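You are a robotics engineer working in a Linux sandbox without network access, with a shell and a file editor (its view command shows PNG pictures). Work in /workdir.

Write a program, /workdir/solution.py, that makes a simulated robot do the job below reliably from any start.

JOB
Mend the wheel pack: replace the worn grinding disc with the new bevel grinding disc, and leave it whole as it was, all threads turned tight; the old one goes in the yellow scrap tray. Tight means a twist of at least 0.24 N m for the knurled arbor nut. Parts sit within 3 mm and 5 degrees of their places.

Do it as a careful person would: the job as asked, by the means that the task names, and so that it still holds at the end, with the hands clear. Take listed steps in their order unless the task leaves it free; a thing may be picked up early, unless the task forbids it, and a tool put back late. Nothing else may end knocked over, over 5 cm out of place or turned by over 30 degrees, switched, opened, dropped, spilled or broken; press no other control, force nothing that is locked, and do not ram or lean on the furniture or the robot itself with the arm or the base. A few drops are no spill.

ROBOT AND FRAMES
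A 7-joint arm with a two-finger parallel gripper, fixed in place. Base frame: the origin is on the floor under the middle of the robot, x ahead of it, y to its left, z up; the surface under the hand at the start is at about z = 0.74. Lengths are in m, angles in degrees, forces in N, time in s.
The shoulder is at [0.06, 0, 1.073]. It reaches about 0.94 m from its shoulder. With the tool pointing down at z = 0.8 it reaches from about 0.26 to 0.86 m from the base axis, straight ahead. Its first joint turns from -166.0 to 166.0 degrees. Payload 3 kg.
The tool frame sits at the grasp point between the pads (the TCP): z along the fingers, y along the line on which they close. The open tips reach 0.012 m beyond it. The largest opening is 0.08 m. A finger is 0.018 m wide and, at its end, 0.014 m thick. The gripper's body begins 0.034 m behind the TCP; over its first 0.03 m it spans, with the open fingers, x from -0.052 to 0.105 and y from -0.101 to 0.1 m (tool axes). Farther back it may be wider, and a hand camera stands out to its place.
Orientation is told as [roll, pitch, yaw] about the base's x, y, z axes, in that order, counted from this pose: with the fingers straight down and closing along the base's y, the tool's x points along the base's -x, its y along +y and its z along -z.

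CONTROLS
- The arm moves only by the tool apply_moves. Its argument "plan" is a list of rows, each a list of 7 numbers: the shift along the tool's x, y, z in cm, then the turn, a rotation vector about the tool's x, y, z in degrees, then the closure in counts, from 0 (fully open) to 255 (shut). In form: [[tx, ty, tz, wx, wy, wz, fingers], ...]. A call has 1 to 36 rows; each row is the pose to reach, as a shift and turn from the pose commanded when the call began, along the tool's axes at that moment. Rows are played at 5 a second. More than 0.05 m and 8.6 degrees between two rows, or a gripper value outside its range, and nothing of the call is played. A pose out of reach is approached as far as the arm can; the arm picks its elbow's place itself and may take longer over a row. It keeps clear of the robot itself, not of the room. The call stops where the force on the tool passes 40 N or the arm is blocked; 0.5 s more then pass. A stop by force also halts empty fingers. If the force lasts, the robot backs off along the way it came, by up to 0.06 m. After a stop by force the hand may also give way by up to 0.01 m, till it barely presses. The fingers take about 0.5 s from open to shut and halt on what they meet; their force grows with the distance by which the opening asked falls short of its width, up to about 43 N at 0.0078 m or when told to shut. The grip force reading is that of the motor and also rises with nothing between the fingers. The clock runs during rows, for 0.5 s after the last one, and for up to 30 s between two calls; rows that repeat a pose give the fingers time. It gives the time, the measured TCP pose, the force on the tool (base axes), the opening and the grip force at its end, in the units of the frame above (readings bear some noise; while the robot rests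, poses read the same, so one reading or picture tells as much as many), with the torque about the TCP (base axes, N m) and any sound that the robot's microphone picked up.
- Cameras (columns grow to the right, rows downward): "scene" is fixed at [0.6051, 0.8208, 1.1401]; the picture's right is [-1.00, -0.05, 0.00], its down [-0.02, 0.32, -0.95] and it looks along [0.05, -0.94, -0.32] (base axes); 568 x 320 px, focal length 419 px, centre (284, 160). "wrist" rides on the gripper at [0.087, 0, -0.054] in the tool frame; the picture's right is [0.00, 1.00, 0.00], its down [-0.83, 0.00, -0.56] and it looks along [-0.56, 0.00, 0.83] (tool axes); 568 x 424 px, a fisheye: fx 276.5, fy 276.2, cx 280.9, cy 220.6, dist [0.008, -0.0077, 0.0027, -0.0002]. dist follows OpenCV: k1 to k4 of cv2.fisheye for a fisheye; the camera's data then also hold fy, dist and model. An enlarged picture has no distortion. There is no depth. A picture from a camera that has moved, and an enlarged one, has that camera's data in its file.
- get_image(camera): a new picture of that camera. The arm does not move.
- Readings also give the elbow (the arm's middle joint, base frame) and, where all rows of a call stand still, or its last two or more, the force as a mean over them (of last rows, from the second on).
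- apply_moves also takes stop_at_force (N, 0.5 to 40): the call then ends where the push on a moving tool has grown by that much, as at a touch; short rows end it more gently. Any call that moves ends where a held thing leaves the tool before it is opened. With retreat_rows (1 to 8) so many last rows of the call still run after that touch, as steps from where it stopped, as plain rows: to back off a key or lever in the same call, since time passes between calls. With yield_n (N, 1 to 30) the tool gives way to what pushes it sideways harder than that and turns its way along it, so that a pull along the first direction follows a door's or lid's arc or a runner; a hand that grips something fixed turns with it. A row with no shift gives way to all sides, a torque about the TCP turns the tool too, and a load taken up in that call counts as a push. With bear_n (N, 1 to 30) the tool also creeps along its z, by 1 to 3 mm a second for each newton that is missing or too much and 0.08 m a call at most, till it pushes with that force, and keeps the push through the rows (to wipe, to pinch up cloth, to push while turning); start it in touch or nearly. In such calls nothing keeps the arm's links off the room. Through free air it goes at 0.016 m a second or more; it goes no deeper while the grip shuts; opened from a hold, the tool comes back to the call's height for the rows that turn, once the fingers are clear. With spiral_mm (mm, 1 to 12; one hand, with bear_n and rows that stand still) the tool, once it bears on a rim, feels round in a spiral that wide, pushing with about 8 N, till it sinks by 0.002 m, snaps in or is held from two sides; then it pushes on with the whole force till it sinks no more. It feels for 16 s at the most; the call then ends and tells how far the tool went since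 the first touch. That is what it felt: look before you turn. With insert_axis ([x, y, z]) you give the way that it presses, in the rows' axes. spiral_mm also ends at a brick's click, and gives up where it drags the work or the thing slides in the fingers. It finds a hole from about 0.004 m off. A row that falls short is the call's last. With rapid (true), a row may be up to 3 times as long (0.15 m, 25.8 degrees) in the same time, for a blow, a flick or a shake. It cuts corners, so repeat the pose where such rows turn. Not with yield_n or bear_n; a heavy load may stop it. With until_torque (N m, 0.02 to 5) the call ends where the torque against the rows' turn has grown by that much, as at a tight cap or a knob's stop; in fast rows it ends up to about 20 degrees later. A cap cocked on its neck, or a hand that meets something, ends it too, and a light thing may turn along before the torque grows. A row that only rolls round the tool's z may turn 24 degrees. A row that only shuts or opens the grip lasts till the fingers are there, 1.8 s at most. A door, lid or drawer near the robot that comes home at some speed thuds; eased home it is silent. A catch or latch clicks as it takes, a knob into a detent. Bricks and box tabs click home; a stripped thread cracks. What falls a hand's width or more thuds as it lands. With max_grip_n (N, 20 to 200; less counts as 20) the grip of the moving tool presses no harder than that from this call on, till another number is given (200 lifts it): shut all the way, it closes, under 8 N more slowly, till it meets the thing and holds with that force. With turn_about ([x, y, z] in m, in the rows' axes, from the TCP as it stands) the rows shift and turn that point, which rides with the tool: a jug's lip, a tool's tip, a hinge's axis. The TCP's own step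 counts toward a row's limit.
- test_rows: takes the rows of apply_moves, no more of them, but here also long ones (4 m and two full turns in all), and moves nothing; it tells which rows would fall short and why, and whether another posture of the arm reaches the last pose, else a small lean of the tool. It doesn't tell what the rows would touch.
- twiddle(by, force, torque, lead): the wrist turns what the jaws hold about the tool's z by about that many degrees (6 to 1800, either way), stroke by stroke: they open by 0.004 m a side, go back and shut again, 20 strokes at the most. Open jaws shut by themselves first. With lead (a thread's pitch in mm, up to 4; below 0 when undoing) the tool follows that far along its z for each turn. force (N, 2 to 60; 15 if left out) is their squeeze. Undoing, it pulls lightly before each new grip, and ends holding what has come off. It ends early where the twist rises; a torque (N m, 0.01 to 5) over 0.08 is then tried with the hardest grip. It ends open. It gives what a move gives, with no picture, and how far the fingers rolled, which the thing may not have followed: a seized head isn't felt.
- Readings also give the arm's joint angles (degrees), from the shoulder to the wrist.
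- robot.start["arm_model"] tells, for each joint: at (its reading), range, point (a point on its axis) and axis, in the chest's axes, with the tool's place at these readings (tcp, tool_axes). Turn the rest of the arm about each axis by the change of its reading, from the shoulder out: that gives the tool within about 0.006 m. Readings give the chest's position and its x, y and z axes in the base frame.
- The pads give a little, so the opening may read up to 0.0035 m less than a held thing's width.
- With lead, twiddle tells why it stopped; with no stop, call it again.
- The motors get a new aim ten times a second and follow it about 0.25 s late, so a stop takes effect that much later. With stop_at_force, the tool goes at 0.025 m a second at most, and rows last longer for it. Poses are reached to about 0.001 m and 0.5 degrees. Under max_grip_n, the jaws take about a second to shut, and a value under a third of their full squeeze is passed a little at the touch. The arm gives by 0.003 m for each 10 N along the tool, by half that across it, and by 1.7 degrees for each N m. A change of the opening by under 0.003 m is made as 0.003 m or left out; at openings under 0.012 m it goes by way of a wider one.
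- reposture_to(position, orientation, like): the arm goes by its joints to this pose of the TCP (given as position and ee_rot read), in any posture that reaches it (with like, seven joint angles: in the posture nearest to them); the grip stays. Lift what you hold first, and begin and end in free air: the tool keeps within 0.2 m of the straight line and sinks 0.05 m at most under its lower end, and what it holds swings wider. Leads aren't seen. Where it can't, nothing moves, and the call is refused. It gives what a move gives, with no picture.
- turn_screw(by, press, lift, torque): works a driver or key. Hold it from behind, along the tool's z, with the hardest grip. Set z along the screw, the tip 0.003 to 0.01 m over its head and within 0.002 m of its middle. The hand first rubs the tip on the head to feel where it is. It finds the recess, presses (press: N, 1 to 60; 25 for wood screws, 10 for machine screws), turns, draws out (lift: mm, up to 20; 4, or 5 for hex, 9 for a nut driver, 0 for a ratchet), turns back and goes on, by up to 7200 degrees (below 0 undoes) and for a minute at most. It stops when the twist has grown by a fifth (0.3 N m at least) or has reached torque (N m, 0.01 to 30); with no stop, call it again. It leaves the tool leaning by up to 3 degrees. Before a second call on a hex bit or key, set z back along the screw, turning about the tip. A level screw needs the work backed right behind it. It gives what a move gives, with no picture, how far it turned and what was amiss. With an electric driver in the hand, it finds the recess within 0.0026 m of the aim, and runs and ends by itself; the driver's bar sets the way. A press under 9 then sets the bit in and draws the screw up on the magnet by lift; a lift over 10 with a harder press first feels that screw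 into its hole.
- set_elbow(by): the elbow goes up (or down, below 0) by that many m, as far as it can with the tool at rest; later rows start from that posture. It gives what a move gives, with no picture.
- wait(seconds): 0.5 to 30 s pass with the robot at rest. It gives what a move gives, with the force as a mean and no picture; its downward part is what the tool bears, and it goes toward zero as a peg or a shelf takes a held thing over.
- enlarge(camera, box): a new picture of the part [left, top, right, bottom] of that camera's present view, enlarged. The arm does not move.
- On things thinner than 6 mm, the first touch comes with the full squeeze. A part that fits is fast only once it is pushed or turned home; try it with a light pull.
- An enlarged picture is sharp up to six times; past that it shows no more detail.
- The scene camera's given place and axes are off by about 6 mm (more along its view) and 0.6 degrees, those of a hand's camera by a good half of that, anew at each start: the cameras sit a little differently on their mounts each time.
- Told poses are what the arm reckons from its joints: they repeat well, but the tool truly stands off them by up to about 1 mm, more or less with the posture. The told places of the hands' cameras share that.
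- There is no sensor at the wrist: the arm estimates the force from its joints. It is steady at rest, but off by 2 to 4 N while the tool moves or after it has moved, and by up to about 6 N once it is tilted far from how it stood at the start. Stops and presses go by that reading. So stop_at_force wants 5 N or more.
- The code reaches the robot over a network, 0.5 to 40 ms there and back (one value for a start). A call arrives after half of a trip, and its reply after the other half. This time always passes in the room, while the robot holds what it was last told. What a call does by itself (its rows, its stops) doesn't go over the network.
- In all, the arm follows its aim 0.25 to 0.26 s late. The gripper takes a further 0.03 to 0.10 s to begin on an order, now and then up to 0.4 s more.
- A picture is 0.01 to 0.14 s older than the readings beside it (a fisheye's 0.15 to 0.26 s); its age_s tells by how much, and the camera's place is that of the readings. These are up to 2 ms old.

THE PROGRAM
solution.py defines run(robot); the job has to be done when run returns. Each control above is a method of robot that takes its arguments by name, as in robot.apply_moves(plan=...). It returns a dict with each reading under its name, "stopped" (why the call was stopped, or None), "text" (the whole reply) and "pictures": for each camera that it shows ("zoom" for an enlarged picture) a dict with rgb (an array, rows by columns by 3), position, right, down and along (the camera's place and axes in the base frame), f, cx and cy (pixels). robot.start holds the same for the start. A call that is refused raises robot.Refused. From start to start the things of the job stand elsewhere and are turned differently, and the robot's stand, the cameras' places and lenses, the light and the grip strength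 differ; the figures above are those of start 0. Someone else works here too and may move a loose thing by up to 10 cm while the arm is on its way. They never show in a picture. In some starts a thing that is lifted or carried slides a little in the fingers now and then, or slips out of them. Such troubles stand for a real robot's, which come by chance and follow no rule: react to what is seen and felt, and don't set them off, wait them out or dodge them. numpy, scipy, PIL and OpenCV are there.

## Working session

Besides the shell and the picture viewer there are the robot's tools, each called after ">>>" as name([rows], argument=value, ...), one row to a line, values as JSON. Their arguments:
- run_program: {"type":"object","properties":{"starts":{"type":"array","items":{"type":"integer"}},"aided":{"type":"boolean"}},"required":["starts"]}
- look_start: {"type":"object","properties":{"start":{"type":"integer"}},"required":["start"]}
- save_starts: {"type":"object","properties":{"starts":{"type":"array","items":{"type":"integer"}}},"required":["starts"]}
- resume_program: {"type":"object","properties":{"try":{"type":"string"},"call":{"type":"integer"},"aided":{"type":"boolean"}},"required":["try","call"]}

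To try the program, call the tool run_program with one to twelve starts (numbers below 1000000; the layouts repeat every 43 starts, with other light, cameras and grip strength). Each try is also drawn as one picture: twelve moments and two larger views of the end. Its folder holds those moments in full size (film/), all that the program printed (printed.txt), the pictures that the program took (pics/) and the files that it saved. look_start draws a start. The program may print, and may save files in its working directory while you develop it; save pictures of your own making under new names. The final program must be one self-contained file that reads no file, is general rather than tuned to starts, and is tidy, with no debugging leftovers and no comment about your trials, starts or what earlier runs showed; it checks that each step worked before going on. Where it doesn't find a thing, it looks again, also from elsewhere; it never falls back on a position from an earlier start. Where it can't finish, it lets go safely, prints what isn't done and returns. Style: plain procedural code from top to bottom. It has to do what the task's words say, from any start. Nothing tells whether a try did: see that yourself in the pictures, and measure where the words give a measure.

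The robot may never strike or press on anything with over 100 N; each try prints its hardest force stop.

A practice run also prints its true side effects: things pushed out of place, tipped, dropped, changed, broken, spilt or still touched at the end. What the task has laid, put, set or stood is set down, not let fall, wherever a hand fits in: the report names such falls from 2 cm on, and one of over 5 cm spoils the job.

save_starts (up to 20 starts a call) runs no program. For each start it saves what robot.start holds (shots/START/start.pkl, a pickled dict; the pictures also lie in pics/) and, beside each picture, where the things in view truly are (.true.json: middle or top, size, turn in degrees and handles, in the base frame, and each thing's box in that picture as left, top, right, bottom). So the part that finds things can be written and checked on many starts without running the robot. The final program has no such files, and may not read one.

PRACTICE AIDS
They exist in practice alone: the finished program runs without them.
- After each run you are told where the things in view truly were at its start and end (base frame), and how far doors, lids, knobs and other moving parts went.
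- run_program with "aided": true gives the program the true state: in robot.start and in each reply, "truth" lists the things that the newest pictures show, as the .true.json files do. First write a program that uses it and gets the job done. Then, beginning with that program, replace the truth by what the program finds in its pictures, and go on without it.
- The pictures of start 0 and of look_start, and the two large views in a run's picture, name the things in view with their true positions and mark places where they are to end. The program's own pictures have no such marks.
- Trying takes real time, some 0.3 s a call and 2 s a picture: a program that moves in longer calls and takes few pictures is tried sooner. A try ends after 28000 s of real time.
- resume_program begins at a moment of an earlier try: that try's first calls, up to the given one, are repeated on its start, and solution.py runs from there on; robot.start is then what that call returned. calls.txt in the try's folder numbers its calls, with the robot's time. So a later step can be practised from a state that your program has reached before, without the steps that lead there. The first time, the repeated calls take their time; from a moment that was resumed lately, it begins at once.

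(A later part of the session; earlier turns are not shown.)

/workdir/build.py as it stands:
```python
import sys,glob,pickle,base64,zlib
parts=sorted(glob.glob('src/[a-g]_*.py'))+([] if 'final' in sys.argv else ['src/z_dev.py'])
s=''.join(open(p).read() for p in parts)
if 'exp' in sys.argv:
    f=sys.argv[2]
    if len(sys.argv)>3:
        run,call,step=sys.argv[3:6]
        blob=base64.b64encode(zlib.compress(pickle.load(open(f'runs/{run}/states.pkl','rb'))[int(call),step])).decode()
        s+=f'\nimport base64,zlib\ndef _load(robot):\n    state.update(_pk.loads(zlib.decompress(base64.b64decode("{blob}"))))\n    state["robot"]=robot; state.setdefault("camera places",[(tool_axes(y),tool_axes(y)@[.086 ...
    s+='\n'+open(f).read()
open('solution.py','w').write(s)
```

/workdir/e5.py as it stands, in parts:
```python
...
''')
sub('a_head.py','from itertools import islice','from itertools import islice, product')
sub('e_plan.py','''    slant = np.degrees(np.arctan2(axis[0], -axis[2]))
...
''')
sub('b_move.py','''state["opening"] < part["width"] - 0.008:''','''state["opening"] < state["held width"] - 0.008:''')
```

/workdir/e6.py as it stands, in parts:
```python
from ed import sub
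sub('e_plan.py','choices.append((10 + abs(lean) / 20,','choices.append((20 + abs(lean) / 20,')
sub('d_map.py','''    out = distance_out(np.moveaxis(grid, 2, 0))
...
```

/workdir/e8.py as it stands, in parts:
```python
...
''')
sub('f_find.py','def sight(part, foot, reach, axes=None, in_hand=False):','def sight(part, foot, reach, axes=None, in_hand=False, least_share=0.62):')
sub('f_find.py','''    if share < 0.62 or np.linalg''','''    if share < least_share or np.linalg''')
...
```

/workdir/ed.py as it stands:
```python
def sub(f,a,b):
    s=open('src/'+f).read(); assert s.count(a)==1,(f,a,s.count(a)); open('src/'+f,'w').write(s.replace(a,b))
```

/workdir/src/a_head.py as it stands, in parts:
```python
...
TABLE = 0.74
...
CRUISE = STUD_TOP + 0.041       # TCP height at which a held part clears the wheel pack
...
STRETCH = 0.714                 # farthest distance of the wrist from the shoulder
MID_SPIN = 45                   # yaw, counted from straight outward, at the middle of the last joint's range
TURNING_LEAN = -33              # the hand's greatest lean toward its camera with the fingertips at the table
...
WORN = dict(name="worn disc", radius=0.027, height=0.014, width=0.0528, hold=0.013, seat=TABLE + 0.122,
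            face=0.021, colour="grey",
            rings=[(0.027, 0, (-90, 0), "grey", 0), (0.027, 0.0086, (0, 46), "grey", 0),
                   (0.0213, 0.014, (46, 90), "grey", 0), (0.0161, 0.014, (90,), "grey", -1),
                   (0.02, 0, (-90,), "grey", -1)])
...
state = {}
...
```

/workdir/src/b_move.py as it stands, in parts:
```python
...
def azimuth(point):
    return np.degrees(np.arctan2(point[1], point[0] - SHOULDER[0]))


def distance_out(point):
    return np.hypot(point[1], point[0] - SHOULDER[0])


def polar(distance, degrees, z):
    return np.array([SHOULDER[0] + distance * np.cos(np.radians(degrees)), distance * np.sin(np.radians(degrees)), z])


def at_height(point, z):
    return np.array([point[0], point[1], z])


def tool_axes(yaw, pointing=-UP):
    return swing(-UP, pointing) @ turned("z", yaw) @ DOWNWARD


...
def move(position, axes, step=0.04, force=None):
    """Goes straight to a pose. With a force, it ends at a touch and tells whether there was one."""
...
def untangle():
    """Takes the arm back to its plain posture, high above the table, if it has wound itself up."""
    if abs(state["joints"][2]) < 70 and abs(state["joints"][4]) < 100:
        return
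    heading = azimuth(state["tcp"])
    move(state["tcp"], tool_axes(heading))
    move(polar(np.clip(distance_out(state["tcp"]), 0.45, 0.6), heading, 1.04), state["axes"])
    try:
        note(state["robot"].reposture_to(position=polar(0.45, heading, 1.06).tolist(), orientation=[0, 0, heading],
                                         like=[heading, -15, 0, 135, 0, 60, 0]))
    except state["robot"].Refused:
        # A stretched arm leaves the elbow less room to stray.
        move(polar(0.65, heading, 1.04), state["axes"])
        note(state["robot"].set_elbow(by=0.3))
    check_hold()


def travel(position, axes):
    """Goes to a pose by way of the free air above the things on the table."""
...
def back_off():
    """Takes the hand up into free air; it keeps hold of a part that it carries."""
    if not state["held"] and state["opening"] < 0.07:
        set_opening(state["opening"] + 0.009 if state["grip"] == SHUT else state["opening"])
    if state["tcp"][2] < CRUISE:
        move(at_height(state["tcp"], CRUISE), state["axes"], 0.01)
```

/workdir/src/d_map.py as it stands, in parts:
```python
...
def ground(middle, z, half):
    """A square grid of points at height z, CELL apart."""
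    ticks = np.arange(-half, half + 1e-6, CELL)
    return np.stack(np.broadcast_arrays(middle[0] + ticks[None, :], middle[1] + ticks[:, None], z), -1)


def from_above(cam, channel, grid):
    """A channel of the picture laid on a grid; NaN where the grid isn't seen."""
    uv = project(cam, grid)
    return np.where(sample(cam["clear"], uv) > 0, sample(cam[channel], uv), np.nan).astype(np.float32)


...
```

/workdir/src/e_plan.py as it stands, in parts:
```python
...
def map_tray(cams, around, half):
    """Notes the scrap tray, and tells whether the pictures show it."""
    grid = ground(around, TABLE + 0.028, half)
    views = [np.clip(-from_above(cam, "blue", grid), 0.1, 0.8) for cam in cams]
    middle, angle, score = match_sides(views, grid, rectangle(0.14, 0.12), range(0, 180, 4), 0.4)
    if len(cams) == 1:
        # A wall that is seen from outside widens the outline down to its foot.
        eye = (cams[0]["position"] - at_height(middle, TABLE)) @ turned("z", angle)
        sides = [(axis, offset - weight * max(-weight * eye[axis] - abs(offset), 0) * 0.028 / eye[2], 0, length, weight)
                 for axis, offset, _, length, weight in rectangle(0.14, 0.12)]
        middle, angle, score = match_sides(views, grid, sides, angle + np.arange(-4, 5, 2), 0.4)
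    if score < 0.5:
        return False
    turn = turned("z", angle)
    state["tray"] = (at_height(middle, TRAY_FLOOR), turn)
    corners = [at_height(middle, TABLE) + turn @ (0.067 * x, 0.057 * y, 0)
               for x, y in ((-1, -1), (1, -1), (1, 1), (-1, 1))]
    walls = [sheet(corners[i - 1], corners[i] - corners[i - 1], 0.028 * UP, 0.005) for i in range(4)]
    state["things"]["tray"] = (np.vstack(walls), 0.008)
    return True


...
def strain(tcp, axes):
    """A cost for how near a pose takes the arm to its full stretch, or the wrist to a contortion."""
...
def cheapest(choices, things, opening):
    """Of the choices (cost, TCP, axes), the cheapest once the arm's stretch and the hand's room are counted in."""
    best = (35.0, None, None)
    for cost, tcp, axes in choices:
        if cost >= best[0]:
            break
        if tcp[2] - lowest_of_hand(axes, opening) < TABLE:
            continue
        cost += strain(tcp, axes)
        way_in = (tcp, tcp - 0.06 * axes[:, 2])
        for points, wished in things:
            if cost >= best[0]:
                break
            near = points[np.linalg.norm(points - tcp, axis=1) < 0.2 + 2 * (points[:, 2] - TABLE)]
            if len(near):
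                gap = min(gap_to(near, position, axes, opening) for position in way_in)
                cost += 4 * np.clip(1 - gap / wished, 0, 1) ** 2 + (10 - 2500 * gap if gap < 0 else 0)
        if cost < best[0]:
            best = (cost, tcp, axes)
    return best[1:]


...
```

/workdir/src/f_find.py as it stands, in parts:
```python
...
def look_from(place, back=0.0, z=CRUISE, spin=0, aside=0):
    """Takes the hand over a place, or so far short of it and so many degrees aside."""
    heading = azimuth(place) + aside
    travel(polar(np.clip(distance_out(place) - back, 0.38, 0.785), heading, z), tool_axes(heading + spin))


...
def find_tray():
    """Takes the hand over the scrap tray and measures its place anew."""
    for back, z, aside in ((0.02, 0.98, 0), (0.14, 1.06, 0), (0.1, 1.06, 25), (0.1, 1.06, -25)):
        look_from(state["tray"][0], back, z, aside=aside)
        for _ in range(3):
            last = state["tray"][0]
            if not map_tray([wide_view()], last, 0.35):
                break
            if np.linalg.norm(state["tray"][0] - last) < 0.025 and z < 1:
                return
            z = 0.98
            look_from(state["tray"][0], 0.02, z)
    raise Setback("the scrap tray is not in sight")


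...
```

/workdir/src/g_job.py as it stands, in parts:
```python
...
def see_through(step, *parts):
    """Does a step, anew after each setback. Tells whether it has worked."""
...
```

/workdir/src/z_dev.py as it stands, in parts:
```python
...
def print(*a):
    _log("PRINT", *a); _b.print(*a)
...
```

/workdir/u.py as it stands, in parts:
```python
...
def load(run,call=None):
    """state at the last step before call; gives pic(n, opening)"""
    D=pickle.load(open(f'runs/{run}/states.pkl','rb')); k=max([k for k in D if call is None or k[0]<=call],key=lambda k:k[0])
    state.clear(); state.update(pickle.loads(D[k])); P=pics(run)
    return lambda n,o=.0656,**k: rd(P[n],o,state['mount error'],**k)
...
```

>>> run_program(starts=[135,136,137,138,139,140,141,142,143,144,145,146])

```text
start 135: the program ran to its end; ended at 439 s after 168 calls; force stops 0; side effects: pack worn is still touched; picture: runs/056_start135/film.png
truly, at the start (base frame, m): grinding arbor middle [0.543, 0.53, 0.822], turned -33.0 degrees; blue spacer middle [0.543, 0.53, 0.792], turned -33.0 degrees; flat grinding disc middle [0.543, 0.53, 0.804], turned -33.0 degrees; red spacer middle [0.543, 0.53, 0.817], turned -33.0 degrees; conical grinding disc middle [0.543, 0.53, 0.834], turned -33.0 degrees; purple spacer middle [0.543, 0.53, 0.853], turned -33.0 degrees; bevel grinding disc middle [0.702, 0.381, 0.758], turned 16.0 degrees; clamp flange middle [0.543, 0.53, 0.882], turned -33.0 degrees; knurled arbor nut middle [0.543, 0.53, 0.896], turned -33.0 degrees; worn grinding disc middle [0.543, 0.53, 0.869], turned -33.0 degrees; yellow scrap tray top [0.5, 0.773, 0.744], turned -41.0 degrees
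truly, at the end (base frame, m): grinding arbor middle [0.543, 0.53, 0.822], turned -32.0 degrees; blue spacer middle [0.543, 0.53, 0.792], turned -32.0 degrees; flat grinding disc middle [0.543, 0.53, 0.804], turned -32.0 degrees; red spacer middle [0.543, 0.53, 0.817], turned -32.0 degrees; conical grinding disc middle [0.543, 0.53, 0.834], turned -32.0 degrees; purple spacer middle [0.543, 0.53, 0.853], turned -32.0 degrees; bevel grinding disc middle [0.702, 0.381, 0.758], turned 16.0 degrees; clamp flange middle [0.532, 0.389, 0.746], turned -30.0 degrees; knurled arbor nut middle [0.442, 0.43, 0.748], turned -77.0 degrees; worn grinding disc middle [0.233, 0.749, 1.03], turned -3.0 degrees; yellow scrap tray top [0.5, 0.773, 0.744], turned -41.0 degrees; yellow sealing cap middle [0.133, 0.966, 0.768], turned -45.0 degrees; scrap tray middle [0.5, 0.773, 0.754], turned -41.0 degrees; cap board middle [0.065, 1.034, 0.749], turned -45.0 degrees
Setback: a move was cut short (out of reach).
Setback: a move was cut short (out of reach).
Setback: a move was cut short (out of reach).
Setback: a move was cut short (out of reach).
Setback: a move was cut short (out of reach).
Setback: a move was cut short (out of reach).
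Setback: a move was cut short (out of reach).
Setback: a move was cut short (out of reach).
Setback: a move was cut short (out of reach).
Setback: a move was cut short (out of reach).
Setback: a move was cut short (out of reach).
Setback: a move was cut short (out of reach).
Setback: a move was cut short (out of reach).
Setback: a move was cut short (out of reach).
Not done: put the worn disc in the scrap tray; fit the new disc; put the flange back; screw the nut on; tighten the nut; check the result.
sim time 439.2 calls 168

start 136: the program ran to its end; ended at 618 s after 286 calls; force stops 0; side effects: none; picture: runs/056_start136/film.png
truly, at the start (base frame, m): grinding arbor middle [0.488, 0.536, 0.822], turned -49.0 degrees; blue spacer middle [0.488, 0.536, 0.792], turned -49.0 degrees; flat grinding disc middle [0.488, 0.536, 0.804], turned -49.0 degrees; red spacer middle [0.488, 0.536, 0.817], turned -49.0 degrees; conical grinding disc middle [0.488, 0.536, 0.834], turned -49.0 degrees; purple spacer middle [0.488, 0.536, 0.853], turned -49.0 degrees; bevel grinding disc middle [0.466, 0.382, 0.753], turned 173.0 degrees; clamp flange middle [0.488, 0.536, 0.882], turned -49.0 degrees; knurled arbor nut middle [0.488, 0.536, 0.896], turned -49.0 degrees; worn grinding disc middle [0.488, 0.536, 0.869], turned -49.0 degrees; yellow scrap tray top [0.303, 0.568, 0.744], turned -43.0 degrees
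truly, at the end (base frame, m): grinding arbor middle [0.488, 0.536, 0.822], turned -49.0 degrees; blue spacer middle [0.488, 0.536, 0.792], turned -53.0 degrees; flat grinding disc middle [0.488, 0.536, 0.804], turned -55.0 degrees; red spacer middle [0.488, 0.536, 0.817], turned -57.0 degrees; conical grinding disc middle [0.488, 0.536, 0.834], turned -58.0 degrees; purple spacer middle [0.488, 0.536, 0.853], turned -60.0 degrees; bevel grinding disc middle [0.488, 0.536, 0.869], turned 147.0 degrees; clamp flange middle [0.488, 0.536, 0.882], turned -64.0 degrees; knurled arbor nut middle [0.488, 0.536, 0.896], turned 62.0 degrees; worn grinding disc middle [0.305, 0.566, 0.751], turned -17.0 degrees; yellow scrap tray top [0.303, 0.568, 0.744], turned -43.0 degrees; scrap tray middle [0.303, 0.568, 0.754], turned -43.0 degrees; peg board middle [0.603, 0.339, 0.752], turned -51.0 degrees
Setback: the new disc is no longer where it was.
The nut is tight: 0.67 N m.
The wheel pack is mended.
sim time 618.5 calls 286

start 137: the program ran to its end; ended at 594 s after 275 calls; force stops 0; side effects: none; picture: runs/056_start137/film.png
truly, at the start (base frame, m): grinding arbor middle [0.551, 0.522, 0.822], turned -72.0 degrees; flat grinding disc middle [0.551, 0.522, 0.804], turned -72.0 degrees; red spacer middle [0.551, 0.522, 0.817], turned -72.0 degrees; conical grinding disc middle [0.551, 0.522, 0.834], turned -72.0 degrees; purple spacer middle [0.551, 0.522, 0.853], turned -72.0 degrees; bevel grinding disc middle [0.688, 0.384, 0.757], turned -33.0 degrees; clamp flange middle [0.551, 0.522, 0.882], turned -72.0 degrees; knurled arbor nut middle [0.551, 0.522, 0.896], turned -72.0 degrees; worn grinding disc middle [0.551, 0.522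, 0.869], turned -72.0 degrees; yellow scrap tray top [0.367, 0.617, 0.744], turned -29.0 degrees
truly, at the end (base frame, m): grinding arbor middle [0.551, 0.522, 0.822], turned -72.0 degrees; flat grinding disc middle [0.551, 0.522, 0.804], turned -80.0 degrees; red spacer middle [0.551, 0.522, 0.817], turned -82.0 degrees; conical grinding disc middle [0.551, 0.522, 0.834], turned -84.0 degrees; purple spacer middle [0.551, 0.522, 0.853], turned -86.0 degrees; bevel grinding disc middle [0.551, 0.521, 0.869], turned -24.0 degrees; clamp flange middle [0.551, 0.521, 0.882], turned -89.0 degrees; knurled arbor nut middle [0.551, 0.522, 0.896], turned 33.0 degrees; worn grinding disc middle [0.368, 0.615, 0.751], turned -88.0 degrees; yellow scrap tray top [0.367, 0.617, 0.744], turned -29.0 degrees; scrap tray middle [0.367, 0.617, 0.754], turned -29.0 degrees
The nut is tight: 0.48 N m.
The wheel pack is mended.
sim time 594.5 calls 275

start 138: the program ran to its end; ended at 599 s after 276 calls; force stops 0; side effects: none; picture: runs/056_start138/film.png
truly, at the start (base frame, m): grinding arbor middle [0.573, 0.529, 0.822], turned -108.0 degrees; flat grinding disc middle [0.573, 0.529, 0.804], turned -108.0 degrees; red spacer middle [0.573, 0.529, 0.817], turned -108.0 degrees; conical grinding disc middle [0.573, 0.529, 0.834], turned -108.0 degrees; purple spacer middle [0.573, 0.529, 0.853], turned -108.0 degrees; bevel grinding disc middle [0.719, 0.343, 0.755], turned 133.0 degrees; clamp flange middle [0.573, 0.529, 0.882], turned -108.0 degrees; knurled arbor nut middle [0.573, 0.529, 0.896], turned -108.0 degrees; worn grinding disc middle [0.573, 0.529, 0.869], turned -108.0 degrees; yellow scrap tray top [0.481, 0.704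, 0.744], turned -18.0 degrees
truly, at the end (base frame, m): grinding arbor middle [0.573, 0.529, 0.822], turned -108.0 degrees; flat grinding disc middle [0.573, 0.528, 0.804], turned -113.0 degrees; red spacer middle [0.573, 0.528, 0.817], turned -115.0 degrees; conical grinding disc middle [0.573, 0.528, 0.834], turned -117.0 degrees; bevel grinding disc middle [0.573, 0.529, 0.869], turned 136.0 degrees; clamp flange middle [0.573, 0.529, 0.882], turned -129.0 degrees; knurled arbor nut middle [0.573, 0.529, 0.896], turned 7.0 degrees; worn grinding disc middle [0.48, 0.703, 0.751], turned -115.0 degrees; yellow scrap tray top [0.481, 0.704, 0.744], turned -18.0 degrees
The nut is tight: 0.58 N m.
The wheel pack is mended.
sim time 599.1 calls 276

start 139: the program ran to its end; ended at 604 s after 285 calls; force stops 0; side effects: none; picture: runs/056_start139/film.png
truly, at the start (base frame, m): grinding arbor middle [0.464, 0.372, 0.822], turned -74.0 degrees; blue spacer middle [0.464, 0.372, 0.792], turned -74.0 degrees; flat grinding disc middle [0.464, 0.372, 0.804], turned -74.0 degrees; red spacer middle [0.464, 0.372, 0.817], turned -74.0 degrees; conical grinding disc middle [0.464, 0.372, 0.834], turned -74.0 degrees; purple spacer middle [0.464, 0.372, 0.853], turned -74.0 degrees; bevel grinding disc middle [0.592, 0.225, 0.758], turned -66.0 degrees; clamp flange middle [0.464, 0.372, 0.882], turned -74.0 degrees; knurled arbor nut middle [0.464, 0.372, 0.896], turned -74.0 degrees; worn grinding disc middle [0.464, 0.372, 0.869], turned -74.0 degrees; yellow scrap tray top [0.438, 0.655, 0.744], turned -67.0 degrees; peg board middle [0.646, 0.213, 0.752], turned -44.0 degrees
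truly, at the end (base frame, m): grinding arbor middle [0.464, 0.372, 0.822], turned -74.0 degrees; blue spacer middle [0.464, 0.372, 0.792], turned -78.0 degrees; flat grinding disc middle [0.464, 0.372, 0.804], turned -81.0 degrees; red spacer middle [0.464, 0.372, 0.817], turned -83.0 degrees; conical grinding disc middle [0.464, 0.372, 0.834], turned -86.0 degrees; purple spacer middle [0.464, 0.372, 0.853], turned -88.0 degrees; bevel grinding disc middle [0.464, 0.372, 0.869], turned -32.0 degrees; clamp flange middle [0.464, 0.372, 0.882], turned -91.0 degrees; knurled arbor nut middle [0.464, 0.372, 0.896], turned 33.0 degrees; worn grinding disc middle [0.439, 0.655, 0.751], turned -59.0 degrees; yellow scrap tray top [0.438, 0.655, 0.744], turned -67.0 degrees
Setback: the worn disc met something on its way down.
The nut is tight: 0.30 N m.
The wheel pack is mended.
sim time 604.0 calls 285

start 140: the program ran to its end; ended at 611 s after 287 calls; force stops 0; side effects: none; picture: runs/056_start140/film.png
truly, at the start (base frame, m): grinding arbor middle [0.418, 0.517, 0.822], turned -48.0 degrees; flat grinding disc middle [0.418, 0.517, 0.804], turned -48.0 degrees; red spacer middle [0.418, 0.517, 0.817], turned -48.0 degrees; conical grinding disc middle [0.418, 0.517, 0.834], turned -48.0 degrees; purple spacer middle [0.418, 0.517, 0.853], turned -48.0 degrees; bevel grinding disc middle [0.613, 0.403, 0.758], turned -19.0 degrees; clamp flange middle [0.418, 0.517, 0.882], turned -48.0 degrees; knurled arbor nut middle [0.418, 0.517, 0.896], turned -48.0 degrees; worn grinding disc middle [0.418, 0.517, 0.869], turned -48.0 degrees; yellow scrap tray top [0.314, 0.703, 0.744], turned -48.0 degrees
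truly, at the end (base frame, m): grinding arbor middle [0.418, 0.516, 0.822], turned -48.0 degrees; flat grinding disc middle [0.418, 0.516, 0.804], turned -53.0 degrees; red spacer middle [0.418, 0.516, 0.817], turned -54.0 degrees; conical grinding disc middle [0.418, 0.516, 0.834], turned -56.0 degrees; bevel grinding disc middle [0.418, 0.517, 0.869], turned -11.0 degrees; clamp flange middle [0.418, 0.517, 0.882], turned -68.0 degrees; knurled arbor nut middle [0.418, 0.516, 0.896], turned -63.0 degrees; worn grinding disc middle [0.316, 0.703, 0.751], turned -25.0 degrees; yellow scrap tray top [0.314, 0.703, 0.744], turned -48.0 degrees
Setback: the clamp flange is no longer where it was.
The nut is tight: 0.45 N m.
The wheel pack is mended.
sim time 611.1 calls 287

start 141: the program ran to its end; ended at 695 s after 340 calls; force stops 0; side effects: none; picture: runs/056_start141/film.png
truly, at the start (base frame, m): grinding arbor middle [0.588, 0.571, 0.822], turned -86.0 degrees; flat grinding disc middle [0.588, 0.571, 0.804], turned -86.0 degrees; red spacer middle [0.588, 0.571, 0.817], turned -86.0 degrees; conical grinding disc middle [0.588, 0.571, 0.834], turned -86.0 degrees; purple spacer middle [0.588, 0.571, 0.853], turned -86.0 degrees; bevel grinding disc middle [0.725, 0.414, 0.758], turned -153.0 degrees; clamp flange middle [0.588, 0.571, 0.882], turned -86.0 degrees; knurled arbor nut middle [0.588, 0.571, 0.896], turned -86.0 degrees; worn grinding disc middle [0.588, 0.571, 0.869], turned -86.0 degrees; yellow scrap tray top [0.358, 0.691, 0.744], turned -50.0 degrees
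truly, at the end (base frame, m): grinding arbor middle [0.588, 0.571, 0.822], turned -86.0 degrees; flat grinding disc middle [0.588, 0.571, 0.804], turned -92.0 degrees; red spacer middle [0.588, 0.571, 0.817], turned -94.0 degrees; conical grinding disc middle [0.588, 0.571, 0.834], turned -96.0 degrees; purple spacer middle [0.588, 0.571, 0.853], turned -98.0 degrees; bevel grinding disc middle [0.587, 0.571, 0.869], turned 159.0 degrees; clamp flange middle [0.587, 0.571, 0.882], turned -100.0 degrees; knurled arbor nut middle [0.588, 0.571, 0.896], turned -18.0 degrees; worn grinding disc middle [0.358, 0.69, 0.751], turned -60.0 degrees; yellow scrap tray top [0.358, 0.692, 0.744], turned -50.0 degrees; scrap tray middle [0.358, 0.692, 0.754], turned -50.0 degrees
Setback: the arbor nut is no longer where it was.
Setback: the arbor nut sat askew in the fingers.
The nut is tight: 0.52 N m.
The wheel pack is mended.
sim time 695.5 calls 340

start 142: the program ran to its end; ended at 629 s after 304 calls; force stops 0; side effects: none; picture: runs/056_start142/film.png
truly, at the start (base frame, m): grinding arbor middle [0.506, 0.555, 0.822], turned -41.0 degrees; flat grinding disc middle [0.506, 0.555, 0.804], turned -41.0 degrees; red spacer middle [0.506, 0.555, 0.817], turned -41.0 degrees; conical grinding disc middle [0.506, 0.555, 0.834], turned -41.0 degrees; purple spacer middle [0.506, 0.555, 0.853], turned -41.0 degrees; bevel grinding disc middle [0.705, 0.464, 0.755], turned -98.0 degrees; clamp flange middle [0.506, 0.555, 0.882], turned -41.0 degrees; knurled arbor nut middle [0.506, 0.555, 0.896], turned -41.0 degrees; worn grinding disc middle [0.506, 0.555, 0.869], turned -41.0 degrees; yellow scrap tray top [0.47, 0.766, 0.744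], turned -27.0 degrees
truly, at the end (base frame, m): grinding arbor middle [0.506, 0.555, 0.822], turned -42.0 degrees; flat grinding disc middle [0.506, 0.555, 0.804], turned -47.0 degrees; red spacer middle [0.506, 0.555, 0.817], turned -49.0 degrees; conical grinding disc middle [0.506, 0.555, 0.834], turned -51.0 degrees; purple spacer middle [0.505, 0.555, 0.853], turned -53.0 degrees; bevel grinding disc middle [0.505, 0.555, 0.869], turned -26.0 degrees; clamp flange middle [0.505, 0.555, 0.882], turned -48.0 degrees; knurled arbor nut middle [0.506, 0.555, 0.896], turned 76.0 degrees; worn grinding disc middle [0.462, 0.747, 0.751], turned -33.0 degrees; yellow scrap tray top [0.47, 0.766, 0.744], turned -27.0 degrees
Setback: the new disc sat askew in the fingers.
The nut is tight: 0.51 N m.
The wheel pack is mended.
sim time 629.1 calls 304

start 143: the program ran to its end; ended at 617 s after 292 calls; force stops 0; side effects: none; picture: runs/056_start143/film.png
truly, at the start (base frame, m): grinding arbor middle [0.552, 0.078, 0.822], turned -88.0 degrees; flat grinding disc middle [0.552, 0.078, 0.804], turned -88.0 degrees; red spacer middle [0.552, 0.078, 0.817], turned -88.0 degrees; conical grinding disc middle [0.552, 0.078, 0.834], turned -88.0 degrees; purple spacer middle [0.552, 0.078, 0.853], turned -88.0 degrees; bevel grinding disc middle [0.745, -0.143, 0.755], turned 55.0 degrees; clamp flange middle [0.552, 0.078, 0.882], turned -88.0 degrees; knurled arbor nut middle [0.552, 0.078, 0.896], turned -88.0 degrees; worn grinding disc middle [0.552, 0.078, 0.869], turned -88.0 degrees; yellow scrap tray top [0.772, 0.284, 0.744], turned -62.0 degrees
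truly, at the end (base frame, m): grinding arbor middle [0.553, 0.078, 0.822], turned -88.0 degrees; flat grinding disc middle [0.553, 0.078, 0.804], turned -93.0 degrees; red spacer middle [0.553, 0.078, 0.817], turned -94.0 degrees; conical grinding disc middle [0.553, 0.078, 0.834], turned -95.0 degrees; purple spacer middle [0.553, 0.078, 0.853], turned -97.0 degrees; bevel grinding disc middle [0.553, 0.078, 0.869], turned 45.0 degrees; clamp flange middle [0.553, 0.078, 0.882], turned -30.0 degrees; knurled arbor nut middle [0.553, 0.078, 0.896], turned 31.0 degrees; worn grinding disc middle [0.772, 0.284, 0.751], turned -108.0 degrees; yellow scrap tray top [0.772, 0.284, 0.744], turned -62.0 degrees
Setback: the clamp flange is no longer where it was.
The nut is tight: 0.41 N m.
The wheel pack is mended.
sim time 617.2 calls 292

start 144: the program ran to its end; ended at 619 s after 294 calls; force stops 0; side effects: none; picture: runs/056_start144/film.png
truly, at the start (base frame, m): grinding arbor middle [0.287, 0.428, 0.822], turned -52.0 degrees; flat grinding disc middle [0.287, 0.428, 0.804], turned -52.0 degrees; red spacer middle [0.287, 0.428, 0.817], turned -52.0 degrees; conical grinding disc middle [0.287, 0.428, 0.834], turned -52.0 degrees; purple spacer middle [0.287, 0.428, 0.853], turned -52.0 degrees; bevel grinding disc middle [0.488, 0.499, 0.758], turned 141.0 degrees; clamp flange middle [0.287, 0.428, 0.882], turned -52.0 degrees; knurled arbor nut middle [0.287, 0.428, 0.896], turned -52.0 degrees; worn grinding disc middle [0.287, 0.428, 0.869], turned -52.0 degrees; yellow scrap tray top [0.223, 0.642, 0.744], turned -22.0 degrees; scrap tray middle [0.223, 0.642, 0.754], turned -22.0 degrees
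truly, at the end (base frame, m): grinding arbor middle [0.287, 0.429, 0.822], turned -53.0 degrees; flat grinding disc middle [0.287, 0.429, 0.804], turned -59.0 degrees; red spacer middle [0.287, 0.429, 0.817], turned -60.0 degrees; conical grinding disc middle [0.287, 0.429, 0.834], turned -62.0 degrees; purple spacer middle [0.287, 0.429, 0.853], turned -64.0 degrees; bevel grinding disc middle [0.287, 0.429, 0.869], turned 144.0 degrees; clamp flange middle [0.287, 0.429, 0.882], turned -61.0 degrees; knurled arbor nut middle [0.287, 0.429, 0.896], turned 30.0 degrees; worn grinding disc middle [0.225, 0.643, 0.751], turned -12.0 degrees; yellow scrap tray top [0.223, 0.642, 0.744], turned -22.0 degrees
Setback: the clamp flange slipped out of the fingers.
The nut is tight: 0.69 N m.
The wheel pack is mended.
sim time 618.6 calls 294

start 145: the program ran to its end; ended at 586 s after 290 calls; force stops 0; side effects: none; picture: runs/056_start145/film.png
truly, at the start (base frame, m): grinding arbor middle [0.406, 0.529, 0.822], turned -19.0 degrees; flat grinding disc middle [0.406, 0.529, 0.804], turned -19.0 degrees; red spacer middle [0.406, 0.529, 0.817], turned -19.0 degrees; conical grinding disc middle [0.406, 0.529, 0.834], turned -19.0 degrees; purple spacer middle [0.406, 0.529, 0.853], turned -19.0 degrees; bevel grinding disc middle [0.54, 0.522, 0.751], turned -18.0 degrees; clamp flange middle [0.406, 0.529, 0.882], turned -19.0 degrees; knurled arbor nut middle [0.406, 0.529, 0.896], turned -19.0 degrees; worn grinding disc middle [0.406, 0.529, 0.869], turned -19.0 degrees; yellow scrap tray top [0.152, 0.678, 0.744], turned -38.0 degrees
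truly, at the end (base frame, m): grinding arbor middle [0.406, 0.529, 0.822], turned -19.0 degrees; flat grinding disc middle [0.406, 0.529, 0.804], turned -24.0 degrees; red spacer middle [0.406, 0.529, 0.817], turned -26.0 degrees; conical grinding disc middle [0.406, 0.528, 0.834], turned -28.0 degrees; purple spacer middle [0.406, 0.529, 0.853], turned -30.0 degrees; bevel grinding disc middle [0.406, 0.529, 0.869], turned -11.0 degrees; clamp flange middle [0.406, 0.529, 0.882], turned -43.0 degrees; knurled arbor nut middle [0.406, 0.529, 0.896], turned -83.0 degrees; worn grinding disc middle [0.152, 0.678, 0.751], turned 13.0 degrees; yellow scrap tray top [0.152, 0.678, 0.744], turned -38.0 degrees
Setback: the nut is not tight yet.
The nut is tight: 0.45 N m.
The wheel pack is mended.
sim time 585.8 calls 290

start 146: the program ran to its end; ended at 580 s after 264 calls; force stops 0; side effects: none; picture: runs/056_start146/film.png
truly, at the start (base frame, m): grinding arbor middle [0.485, 0.673, 0.822], turned -29.0 degrees; flat grinding disc middle [0.485, 0.673, 0.804], turned -29.0 degrees; red spacer middle [0.485, 0.673, 0.817], turned -29.0 degrees; conical grinding disc middle [0.485, 0.673, 0.834], turned -29.0 degrees; purple spacer middle [0.485, 0.673, 0.853], turned -29.0 degrees; bevel grinding disc middle [0.499, 0.449, 0.751], turned -9.0 degrees; clamp flange middle [0.485, 0.673, 0.882], turned -29.0 degrees; knurled arbor nut middle [0.485, 0.673, 0.896], turned -29.0 degrees; worn grinding disc middle [0.485, 0.673, 0.869], turned -29.0 degrees; yellow scrap tray top [0.313, 0.618, 0.744], turned -42.0 degrees; peg board middle [0.628, 0.38, 0.752], turned -43.0 degrees
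truly, at the end (base frame, m): grinding arbor middle [0.485, 0.673, 0.822], turned -29.0 degrees; flat grinding disc middle [0.485, 0.673, 0.804], turned -33.0 degrees; red spacer middle [0.485, 0.673, 0.817], turned -34.0 degrees; conical grinding disc middle [0.485, 0.673, 0.834], turned -36.0 degrees; bevel grinding disc middle [0.485, 0.673, 0.869], turned 33.0 degrees; clamp flange middle [0.485, 0.673, 0.882], turned -35.0 degrees; knurled arbor nut middle [0.485, 0.673, 0.896], turned 87.0 degrees; worn grinding disc middle [0.314, 0.617, 0.751], turned -2.0 degrees; yellow scrap tray top [0.313, 0.618, 0.744], turned -42.0 degrees; scrap tray middle [0.313, 0.618, 0.754], turned -42.0 degrees; blue sealing cap middle [0.616, 0.652, 0.758], turned -55.0 degrees; peg board middle [0.628, 0.38, 0.752], turned -43.0 degrees
The nut is tight: 0.41 N m.
The wheel pack is mended.
sim time 580.2 calls 264
```

```bash
cd /workdir && awk '/STEP scrap/{f=1} f' runs/056_start135/log.txt | cut -c1-210 | head -70; grep -n -B14 -A3 "met something" runs/056_start139/log.txt | cut -c1-200
```

```text
STEP scrap ['worn disc'] call 86
STEP take_off ['worn disc'] call 86
    87 t275 mv1 g42  [0.5321, 0.3896, 0.8139] [-0.2, -0.1, 49.3] F [0.8, 0.9, -0.2] Tz 0.11 o 0.0667 j [26, 34, 13, 113, -13, 34, -1] e-0.04  
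    88 t276 mv5 g42  [0.5329, 0.3896, 0.9447] [-0.2, -0.1, 49.3] F [0.0, -0.4, -0.9] Tz 0.23 o 0.0667 j [23, 20, 17, 112, -8, 49, -4] e-0.03  
    89 t278 mv4 g42  [0.5427, 0.5303, 0.9454] [0.2, 0.3, 47.9] F [-0.4, -0.6, -0.2] Tz 0.06 o 0.0667 j [35, 38, 17, 83, -12, 61, 6] e-0.03  
    91 enlarge wrist [200, 139, 358, 297]
  > locate ('worn disc', [0.542, 0.53, 0.8626], 'tilt 0.0 share 0.90', 'tint', True) 0.0s
  > over_pack ([0.542, 0.53, 0.8626], [0.5423, 0.5303, 0.74], [-0.7, 0.9, 0.0]) 0.1s
    92 t280 mv3 g42  [0.5429, 0.5306, 0.9009] [-0.1, -0.3, 47.5] F [-1.3, -0.9, -0.4] Tz 0.07 o 0.0667 j [35, 41, 16, 85, -13, 55, 7] e-0.04  
    93 t280 mv1 g42  [0.5426, 0.5305, 0.8999] [-0.2, 0.3, 47.5] F [-0.9, -0.2, -0.4] Tz 0.13 o 0.0667 j [35, 42, 16, 84, -13, 56, 7] e-0.04  
    94 t282 mv7 g42 7 [0.5418, 0.5301, 0.8748] [0.1, 0.2, 47.9] F [0.9, 0.4, 0.1] Tz 0.17 o 0.0667 j [35, 44, 16, 85, -13, 54, 7] e-0.04  
    95 t284 mv1 g255  [0.542, 0.5303, 0.8747] [0.2, -0.2, 47.9] F [-0.7, -0.6, 0.2] Tz 0.12 o 0.0525 j [35, 44, 16, 85, -13, 53, 7] e-0.04  
    96 t287 mv13 g255 12 [0.5418, 0.5299, 0.9258] [0.2, -0.1, 47.9] F [-0.7, 0.5, -2.6] Tz -0.16 o 0.0525 j [35, 39, 17, 84, -12, 58, 6] e-0.04  
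    97 t288 mv1 g255  [0.542, 0.5298, 0.9445] [0.2, -0.1, 47.9] F [-0.5, 0.7, -1.6] Tz 0.1 o 0.0525 j [35, 38, 17, 84, -12, 60, 6] e-0.03  
    98 t289 mv5 g255  [0.4491, 0.682, 0.9798] [0.1, 0.0, 60.3] F [-1.4, 0.7, -0.3] Tz 0.14 o 0.0525 j [51, 55, 19, 48, -16, 78, 5] e-0.02  
    100 get_image wrist 
  > match_sides (0.12, [[0.4987, 0.77], 139.0, 0.5191]) 0.4s
  > match_sides (0.12, [[0.5052, 0.7776], 139.5, 0.4909]) 0.1s
    101 t292 mv3 g255  [0.4303, 0.6498, 1.0604] [0.1, 0.0, 60.3] F [0.8, -0.4, -0.9] Tz 0.14 o 0.0525 j [48, 42, 20, 61, -14, 80, 6] e-0.03  
    103 get_image wrist 
  > match_sides (0.12, [[0.4987, 0.77], 140.0, 0.6285]) 0.3s
  > match_sides (0.12, [[0.5039, 0.776], 138.5, 0.5634]) 0.1s
    104 t294 mv3 g255  [0.4501, 0.6809, 0.9809] [0.1, -0.1, 60.3] F [-2.0, 0.8, -0.8] Tz 0.03 o 0.0525 j [51, 55, 18, 49, -15, 78, 5] e-0.02  
    106 get_image wrist 
  > match_sides (0.12, [[0.4986, 0.77], 138.5, 0.5121]) 0.3s
  > match_sides (0.12, [[0.5053, 0.7775], 139.0, 0.4873]) 0.1s
    107 t310 mv9 g255 15 [0.1334, 0.7777, 1.0554] [-0.2, 0.1, 84.7] F [0.4, 0.1, -1.3] Tz 0.0 o 0.0525 j [79, 60, 18, 28, -16, 93, 3] e-0.00  
PRINT Setback: a move was cut short (out of reach).
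STEP back_off [] call 107
STEP scrap ['worn disc'] call 107
    108 t312 mv9 g255  [0.4502, 0.6805, 0.9807] [0.1, 0.0, 59.9] F [-1.1, -0.3, -0.4] Tz 0.1 o 0.0525 j [54, 54, 13, 49, -11, 78, 4] e-0.02  
    110 get_image wrist 
  > match_sides (0.12, [[0.4986, 0.77], 138.5, 0.5147]) 0.3s
  > match_sides (0.12, [[0.5053, 0.7775], 139.0, 0.4894]) 0.1s
    111 t315 mv3 g255  [0.4344, 0.654, 1.0599] [0.0, 0.0, 60.0] F [0.4, -0.5, -1.9] Tz 0.11 o 0.0525 j [52, 43, 14, 58, -10, 80, 4] e-0.02  
    113 get_image wrist 
  > match_sides (0.12, [[0.4989, 0.7698], 140.5, 0.6857]) 0.3s
  > match_sides (0.12, [[0.5026, 0.7745], 138.5, 0.605]) 0.1s
    114 t318 mv3 g255  [0.4494, 0.6813, 0.98] [0.0, 0.0, 60.5] F [0.0, -0.1, -1.6] Tz -0.04 o 0.0525 j [54, 54, 13, 49, -11, 78, 4] e-0.02  
    116 get_image wrist 
  > match_sides (0.12, [[0.4986, 0.77], 138.5, 0.5123]) 0.3s
  > match_sides (0.12, [[0.5052, 0.7775], 139.0, 0.4859]) 0.1s
    117 t333 mv9 g255 15 [0.1333, 0.7784, 1.0575] [0.0, -0.1, 84.7] F [-1.1, 0.4, -2.1] Tz 0.1 o 0.0525 j [80, 61, 18, 27, -16, 94, 3] e-0.00  
PRINT Setback: a move was cut short (out of reach).
STEP back_off [] call 117
STEP scrap ['worn disc'] call 117
    118 t336 mv9 g255  [0.4497, 0.6803, 0.9806] [-0.3, 0.1, 60.1] F [0.6, 0.9, -1.4] Tz 0.13 o 0.0525 j [59, 54, 3, 49, -3, 77, 1] e-0.00  
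    120 get_image wrist 
  > match_sides (0.12, [[0.4986, 0.77], 138.5, 0.5125]) 0.3s
  > match_sides (0.12, [[0.5052, 0.7775], 139.0, 0.4878]) 0.1s
    121 t339 mv3 g255  [0.433, 0.6521, 1.0605] [0.2, -0.1, 60.0] F [-0.5, 0.2, -1.6] Tz -0.02 o 0.0525 j [58, 41, 4, 59, -3, 80, 1] e-0.01  
    123 get_image wrist 
  > match_sides (0.12, [[0.4988, 0.7699], 140.5, 0.6703]) 0.3s
  > match_sides (0.12, [[0.5026, 0.7745], 138.5, 0.5951]) 0.1s
    124 t342 mv3 g255  [0.4492, 0.6816, 0.9801] [0.2, 0.1, 60.5] F [-0.4, 0.5, -0.8] Tz 0.17 o 0.0525 j [58, 54, 4, 48, -3, 78, 1] e-0.00  
    126 get_image wrist 
  > match_sides (0.12, [[0.4987, 0.77], 139.0, 0.5158]) 0.3s
  > match_sides (0.12, [[0.5052, 0.7775], 139.0, 0.4887]) 0.1s
    127 t358 mv9 g255 15 [0.1349, 0.7777, 1.0551] [-0.2, 0.0, 84.3] F [-0.1, -0.2, -0.8] Tz 0.1 o 0.0525 j [81, 58, 11, 32, -9, 91, 2] e-0.00  
PRINT Setback: a move was cut short (out of reach).
STEP back_off [] call 127
STEP scrap ['worn disc'] call 127
    128 t361 mv9 g255  [0.4489, 0.6833, 0.98] [0.0, 0.0, 60.5] F [0.1, 0.0, -0.7] Tz 0.24 o 0.0525 j [58, 55, 6, 48, -5, 78, 1] e-0.01  
    130 get_image wrist 
  > match_sides (0.12, [[0.4987, 0.77], 139.0, 0.5273]) 0.3s
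  > match_sides (0.12, [[0.5052, 0.7775], 139.0, 0.4946]) 0.1s
    131 t364 mv3 g255  [0.4329, 0.6525, 1.0609] [0.0, 0.0, 60.2] F [-0.5, 0.2, -1.4] Tz 0.01 o 0.0525 j [56, 42, 6, 59, -4, 80, 2] e-0.01  
    133 get_image wrist 
  > match_sides (0.12, [[0.4988, 0.7699], 140.0, 0.6539]) 0.3s
  > match_sides (0.12, [[0.5026, 0.7745], 138.5, 0.5869]) 0.1s
117-    99 t288 set_elbow {'by': 0.3} [0.4279, 0.6318, 0.9793] [-0.1, 0.0, 59.7] F [1.6, -1.8, 0.8] o 0.0532 j [49, 39, 15, 76, -11, 66, 5] e-0.03 None None
118-    101 get_image wrist 
119-  > match_sides (0.12, [[0.4382, 0.6548], 113.0, 0.865]) 0.4s
120-  > match_sides (0.12, [[0.4382, 0.6548], 113.0, 0.8629]) 0.1s
121-    103 enlarge wrist [171, 200, 395, 424]
122-  > locate ('worn disc', [0.4281, 0.6314, 0.9668], 'tilt 0.5 share 0.98', 'tint', True) 0.1s
123-  > sight ([0.3, -0.1, 12.2], [0.5, 0.2]) 0.1s
124-  > measure_hold ([0.0, 0.0, 12.3], [-0.0, -0.0], np.True_) 0.1s
125-    104 test_rows every row is in reach
126-  > plan_release ([0.4382, 0.6548, 0.7573], 'spin -3 lean 0') 0.1s
127-    105 t291 mv2 g255  [0.4376, 0.6553, 0.9443] [0.0, 0.2, 57.1] F [1.5, -0.7, 2.6] Tz -0.2 o 0.0532 j [51, 47, 14, 68, -11, 67, 8] e-0.03  
128-    106 t293 mv5 g255  [0.4386, 0.6552, 0.7978] [0.1, -0.1, 57.1] F [0.1, 1.6, 1.1] Tz -0.12 o 0.0532 j [52, 59, 12, 69, -13, 54, 9] e-0.03  
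129-    107 t294 mv1 g255  [0.4382, 0.6544, 0.7823] [0.1, -0.1, 57.1] F [0.4, -3.0, 1.5] Tz -0.09 o 0.0532 j [52, 60, 12, 68, -13, 53, 9] e-0.03  
130-    108 t296 mv15 g255 6 [0.4382, 0.6548, 0.7726] [0.1, -0.1, 57.1] F [2.8, 1.8, 0.6] Tz 0.03 o 0.0532 j [52, 62, 12, 68, -13, 52, 9] e-0.03 stopped in row 7: the force on the tool changed by as m
131:PRINT Setback: the worn disc met something on its way down.
132-STEP back_off [] call 108
133-    109 t300 mv18 g255  [0.4372, 0.6547, 0.9449] [0.1, 0.0, 56.6] F [0.6, -1.2, -1.4] Tz -0.13 o 0.0532 j [51, 47, 14, 68, -11, 66, 8] e-0.03  
134-STEP scrap ['worn disc'] call 109
```

```bash
cd /workdir && awk '/STEP lay_aside \[.worn/{f=1} f' runs/056_start135/log.txt | cut -c1-210 | head -14; tail -5 runs/056_start135/log.txt | cut -c1-200; head -32 runs/056_start135/log.txt | grep match_sides; cat > t40.py <<'E'
exec(open('u.py').read())
pic=load('056_start135',100)
ims=[]
for n in (100,103):
    c=pic(n,.0525,load=.03); im=c['rgb'][:,:,::-1].copy(); im[c['clear']==0]//=2; ims.append(cv2.resize(im,(700,522)))
    g=ground(state['tray'][0],TABLE+.028,.15); v=np.clip(-from_above(c,'blue',g),.1,.8); ims.append(cv2.resize(cv2.cvtColor(np.uint8(np.nan_to_num(v)*300),cv2.COLOR_GRAY2BGR),(522,522)))
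cv2.imwrite('v/a.png',np.vstack([np.hstack(ims[:2]),np.hstack(ims[2:])]))
E
python t40.py
```

```text
STEP lay_aside ['worn disc'] call 161
    162 t435 mv11 g255  [0.2213, 0.7555, 1.0373] [0.0, 0.4, 78.1] F [-0.5, -0.7, -1.6] Tz -0.01 o 0.0525 j [80, 73, -38, 6, 38, 102, -2] e-0.04  
PRINT Setback: a move was cut short (out of reach).
STEP back_off [] call 162
STEP lay_aside ['worn disc'] call 162
    163 t436 mv11 g255  [0.2239, 0.7542, 1.0375] [0.2, 0.8, 77.6] F [0.3, 1.2, -2.0] Tz 0.04 o 0.0525 j [80, 73, -44, 6, 43, 103, -2] e-0.04  
PRINT Setback: a move was cut short (out of reach).
STEP back_off [] call 163
STEP lay_aside ['worn disc'] call 163
    164 t436 mv11 g255  [0.2259, 0.7533, 1.037] [0.2, 0.9, 77.6] F [0.1, 0.0, -1.8] Tz 0.04 o 0.0525 j [80, 74, -50, 6, 49, 103, -2] e-0.05  
PRINT Setback: a move was cut short (out of reach).
STEP back_off [] call 164
STEP lay_aside ['worn disc'] call 164
    165 t437 mv11 g255  [0.2276, 0.7524, 1.0369] [0.2, 1.0, 77.1] F [-0.2, -0.5, -1.3] Tz 0.21 o 0.0525 j [81, 74, -55, 6, 54, 104, -2] e-0.05  
STEP lay_aside ['worn disc'] call 167
    168 t439 mv10 g255  [0.2327, 0.7484, 1.0355] [0.0, 1.5, 76.7] F [-0.8, 0.7, -1.8] Tz 0.04 o 0.0525 j [80, 75, -68, 6, 67, 105, -2] e-0.06  
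PRINT Setback: a move was cut short (out of reach).
STEP back_off [] call 168
PRINT Not done: put the worn disc in the scrap tray; fit the new disc; put the flange back; screw the nut on; tighten the nut; check the result.
  > match_sides (0.4, [[0.7705, 0.6561], 39.7804, 0.9388]) 0.4s
  > match_sides (0.161, [[0.7411, 0.3742], 123.0, 0.9263]) 1.0s
  > match_sides (0.12, [[0.5, 0.7715], 139.5, 0.7132]) 0.9s
```

View /workdir/v/a.png

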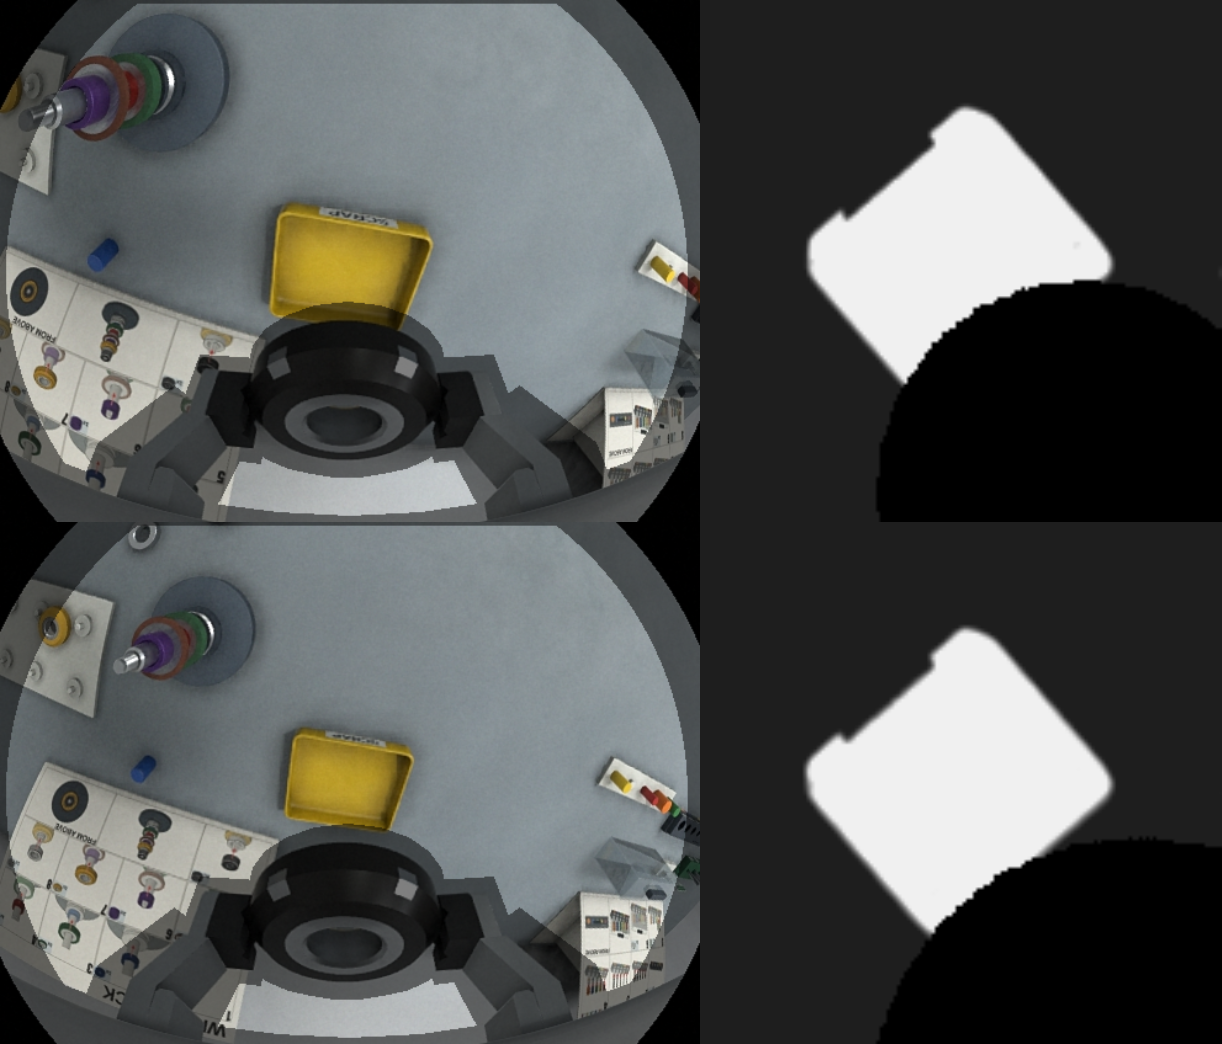

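```bash
cd /workdir && grep -h "match_sides (0.12" runs/04[25]*/log.txt runs/05[16]*/log.txt | sed 's/.*, \([0-9.-]*\)\]) .*/\1/' | sort -n | awk '{a[int($1*20)/20]++} END{for(k in a) print k,a[k]}' | sort -n | tr '\n' ';'; echo; cat > e9.py <<'E'
from ed import sub
sub('a_head.py','''MID_SPIN = 45 ''','''STRAIGHT_ELBOW = 27             # the elbow joint's reading at the arm's full stretch
MID_SPIN = 45 ''')
sub('b_move.py','''    """Takes the arm back to its plain posture, high above the table, if it has wound itself up."""
    if abs(state["joints"][2]) < 70 and abs(state["joints"][4]) < 100:
        return
    heading = azimuth(state["tcp"])
    move(state["tcp"], tool_axes(heading))
    move(polar(np.clip(distance_out(state["tcp"]), 0.45, 0.6), heading, 1.04), state["axes"])
''','''    """Takes the arm back to its plain posture, high above the table, if it has wound itself up or locked its elbow."""
    heading = azimuth(state["tcp"])
    if state["joints"][3] > STRAIGHT_ELBOW:
        if abs(state["joints"][2]) < 70 and abs(state["joints"][4]) < 100:
            return
        move(state["tcp"], tool_axes(heading))
        move(polar(np.clip(distance_out(state["tcp"]), 0.45, 0.6), heading, 1.04), state["axes"])
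''')
sub('b_move.py','''    if state["tcp"][2] < CRUISE:
        move(at_height(state["tcp"], CRUISE), state["axes"], 0.01)
''','''    if state["joints"][3] <= STRAIGHT_ELBOW:
        untangle()
    if state["tcp"][2] < CRUISE:
        move(at_height(state["tcp"], CRUISE), state["axes"], 0.01)
''')
sub('e_plan.py','''        cost += strain(tcp, axes)
        way_in = (tcp, tcp - 0.06 * axes[:, 2])
''','''        way_in = (tcp, tcp - 0.06 * axes[:, 2])
        cost += max(strain(position, axes) for position in way_in)
''')
sub('e_plan.py','''    if score < 0.5:
        return False
''','''    if score < 0.42:
        return False
''')
sub('f_find.py','''    travel(polar(np.clip(distance_out(place) - back, 0.38, 0.785), heading, z), tool_axes(heading + spin))
''','''    farthest = 0.785 - 0.25 * max(z - 0.98, 0)
    travel(polar(np.clip(distance_out(place) - back, 0.38, farthest), heading, z), tool_axes(heading + spin))
''')
sub('f_find.py','''            if np.linalg.norm(state["tray"][0] - last) < 0.025 and z < 1:
                return
            z = 0.98
            look_from(state["tray"][0], 0.02, z)
''','''            if np.linalg.norm(state["tray"][0] - last) < 0.025:
                return
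            look_from(state["tray"][0], 0.02, 0.98)
''')
E
python e9.py && cat > x11.py <<'E'
def _run(robot):
    _load(robot); state["held"]=WORN; state["held width"]=.0525; state["grip"]=255
    back_off()
    print("RESULT",see_through(scrap,WORN))
E
python build.py exp x11.py 056_start135 167 lay_aside && python -c "import solution"
```

```text
0.45 12;0.5 14;0.55 5;0.6 7;0.65 12;0.7 31;0.75 16;0.8 77;0.85 82;
```

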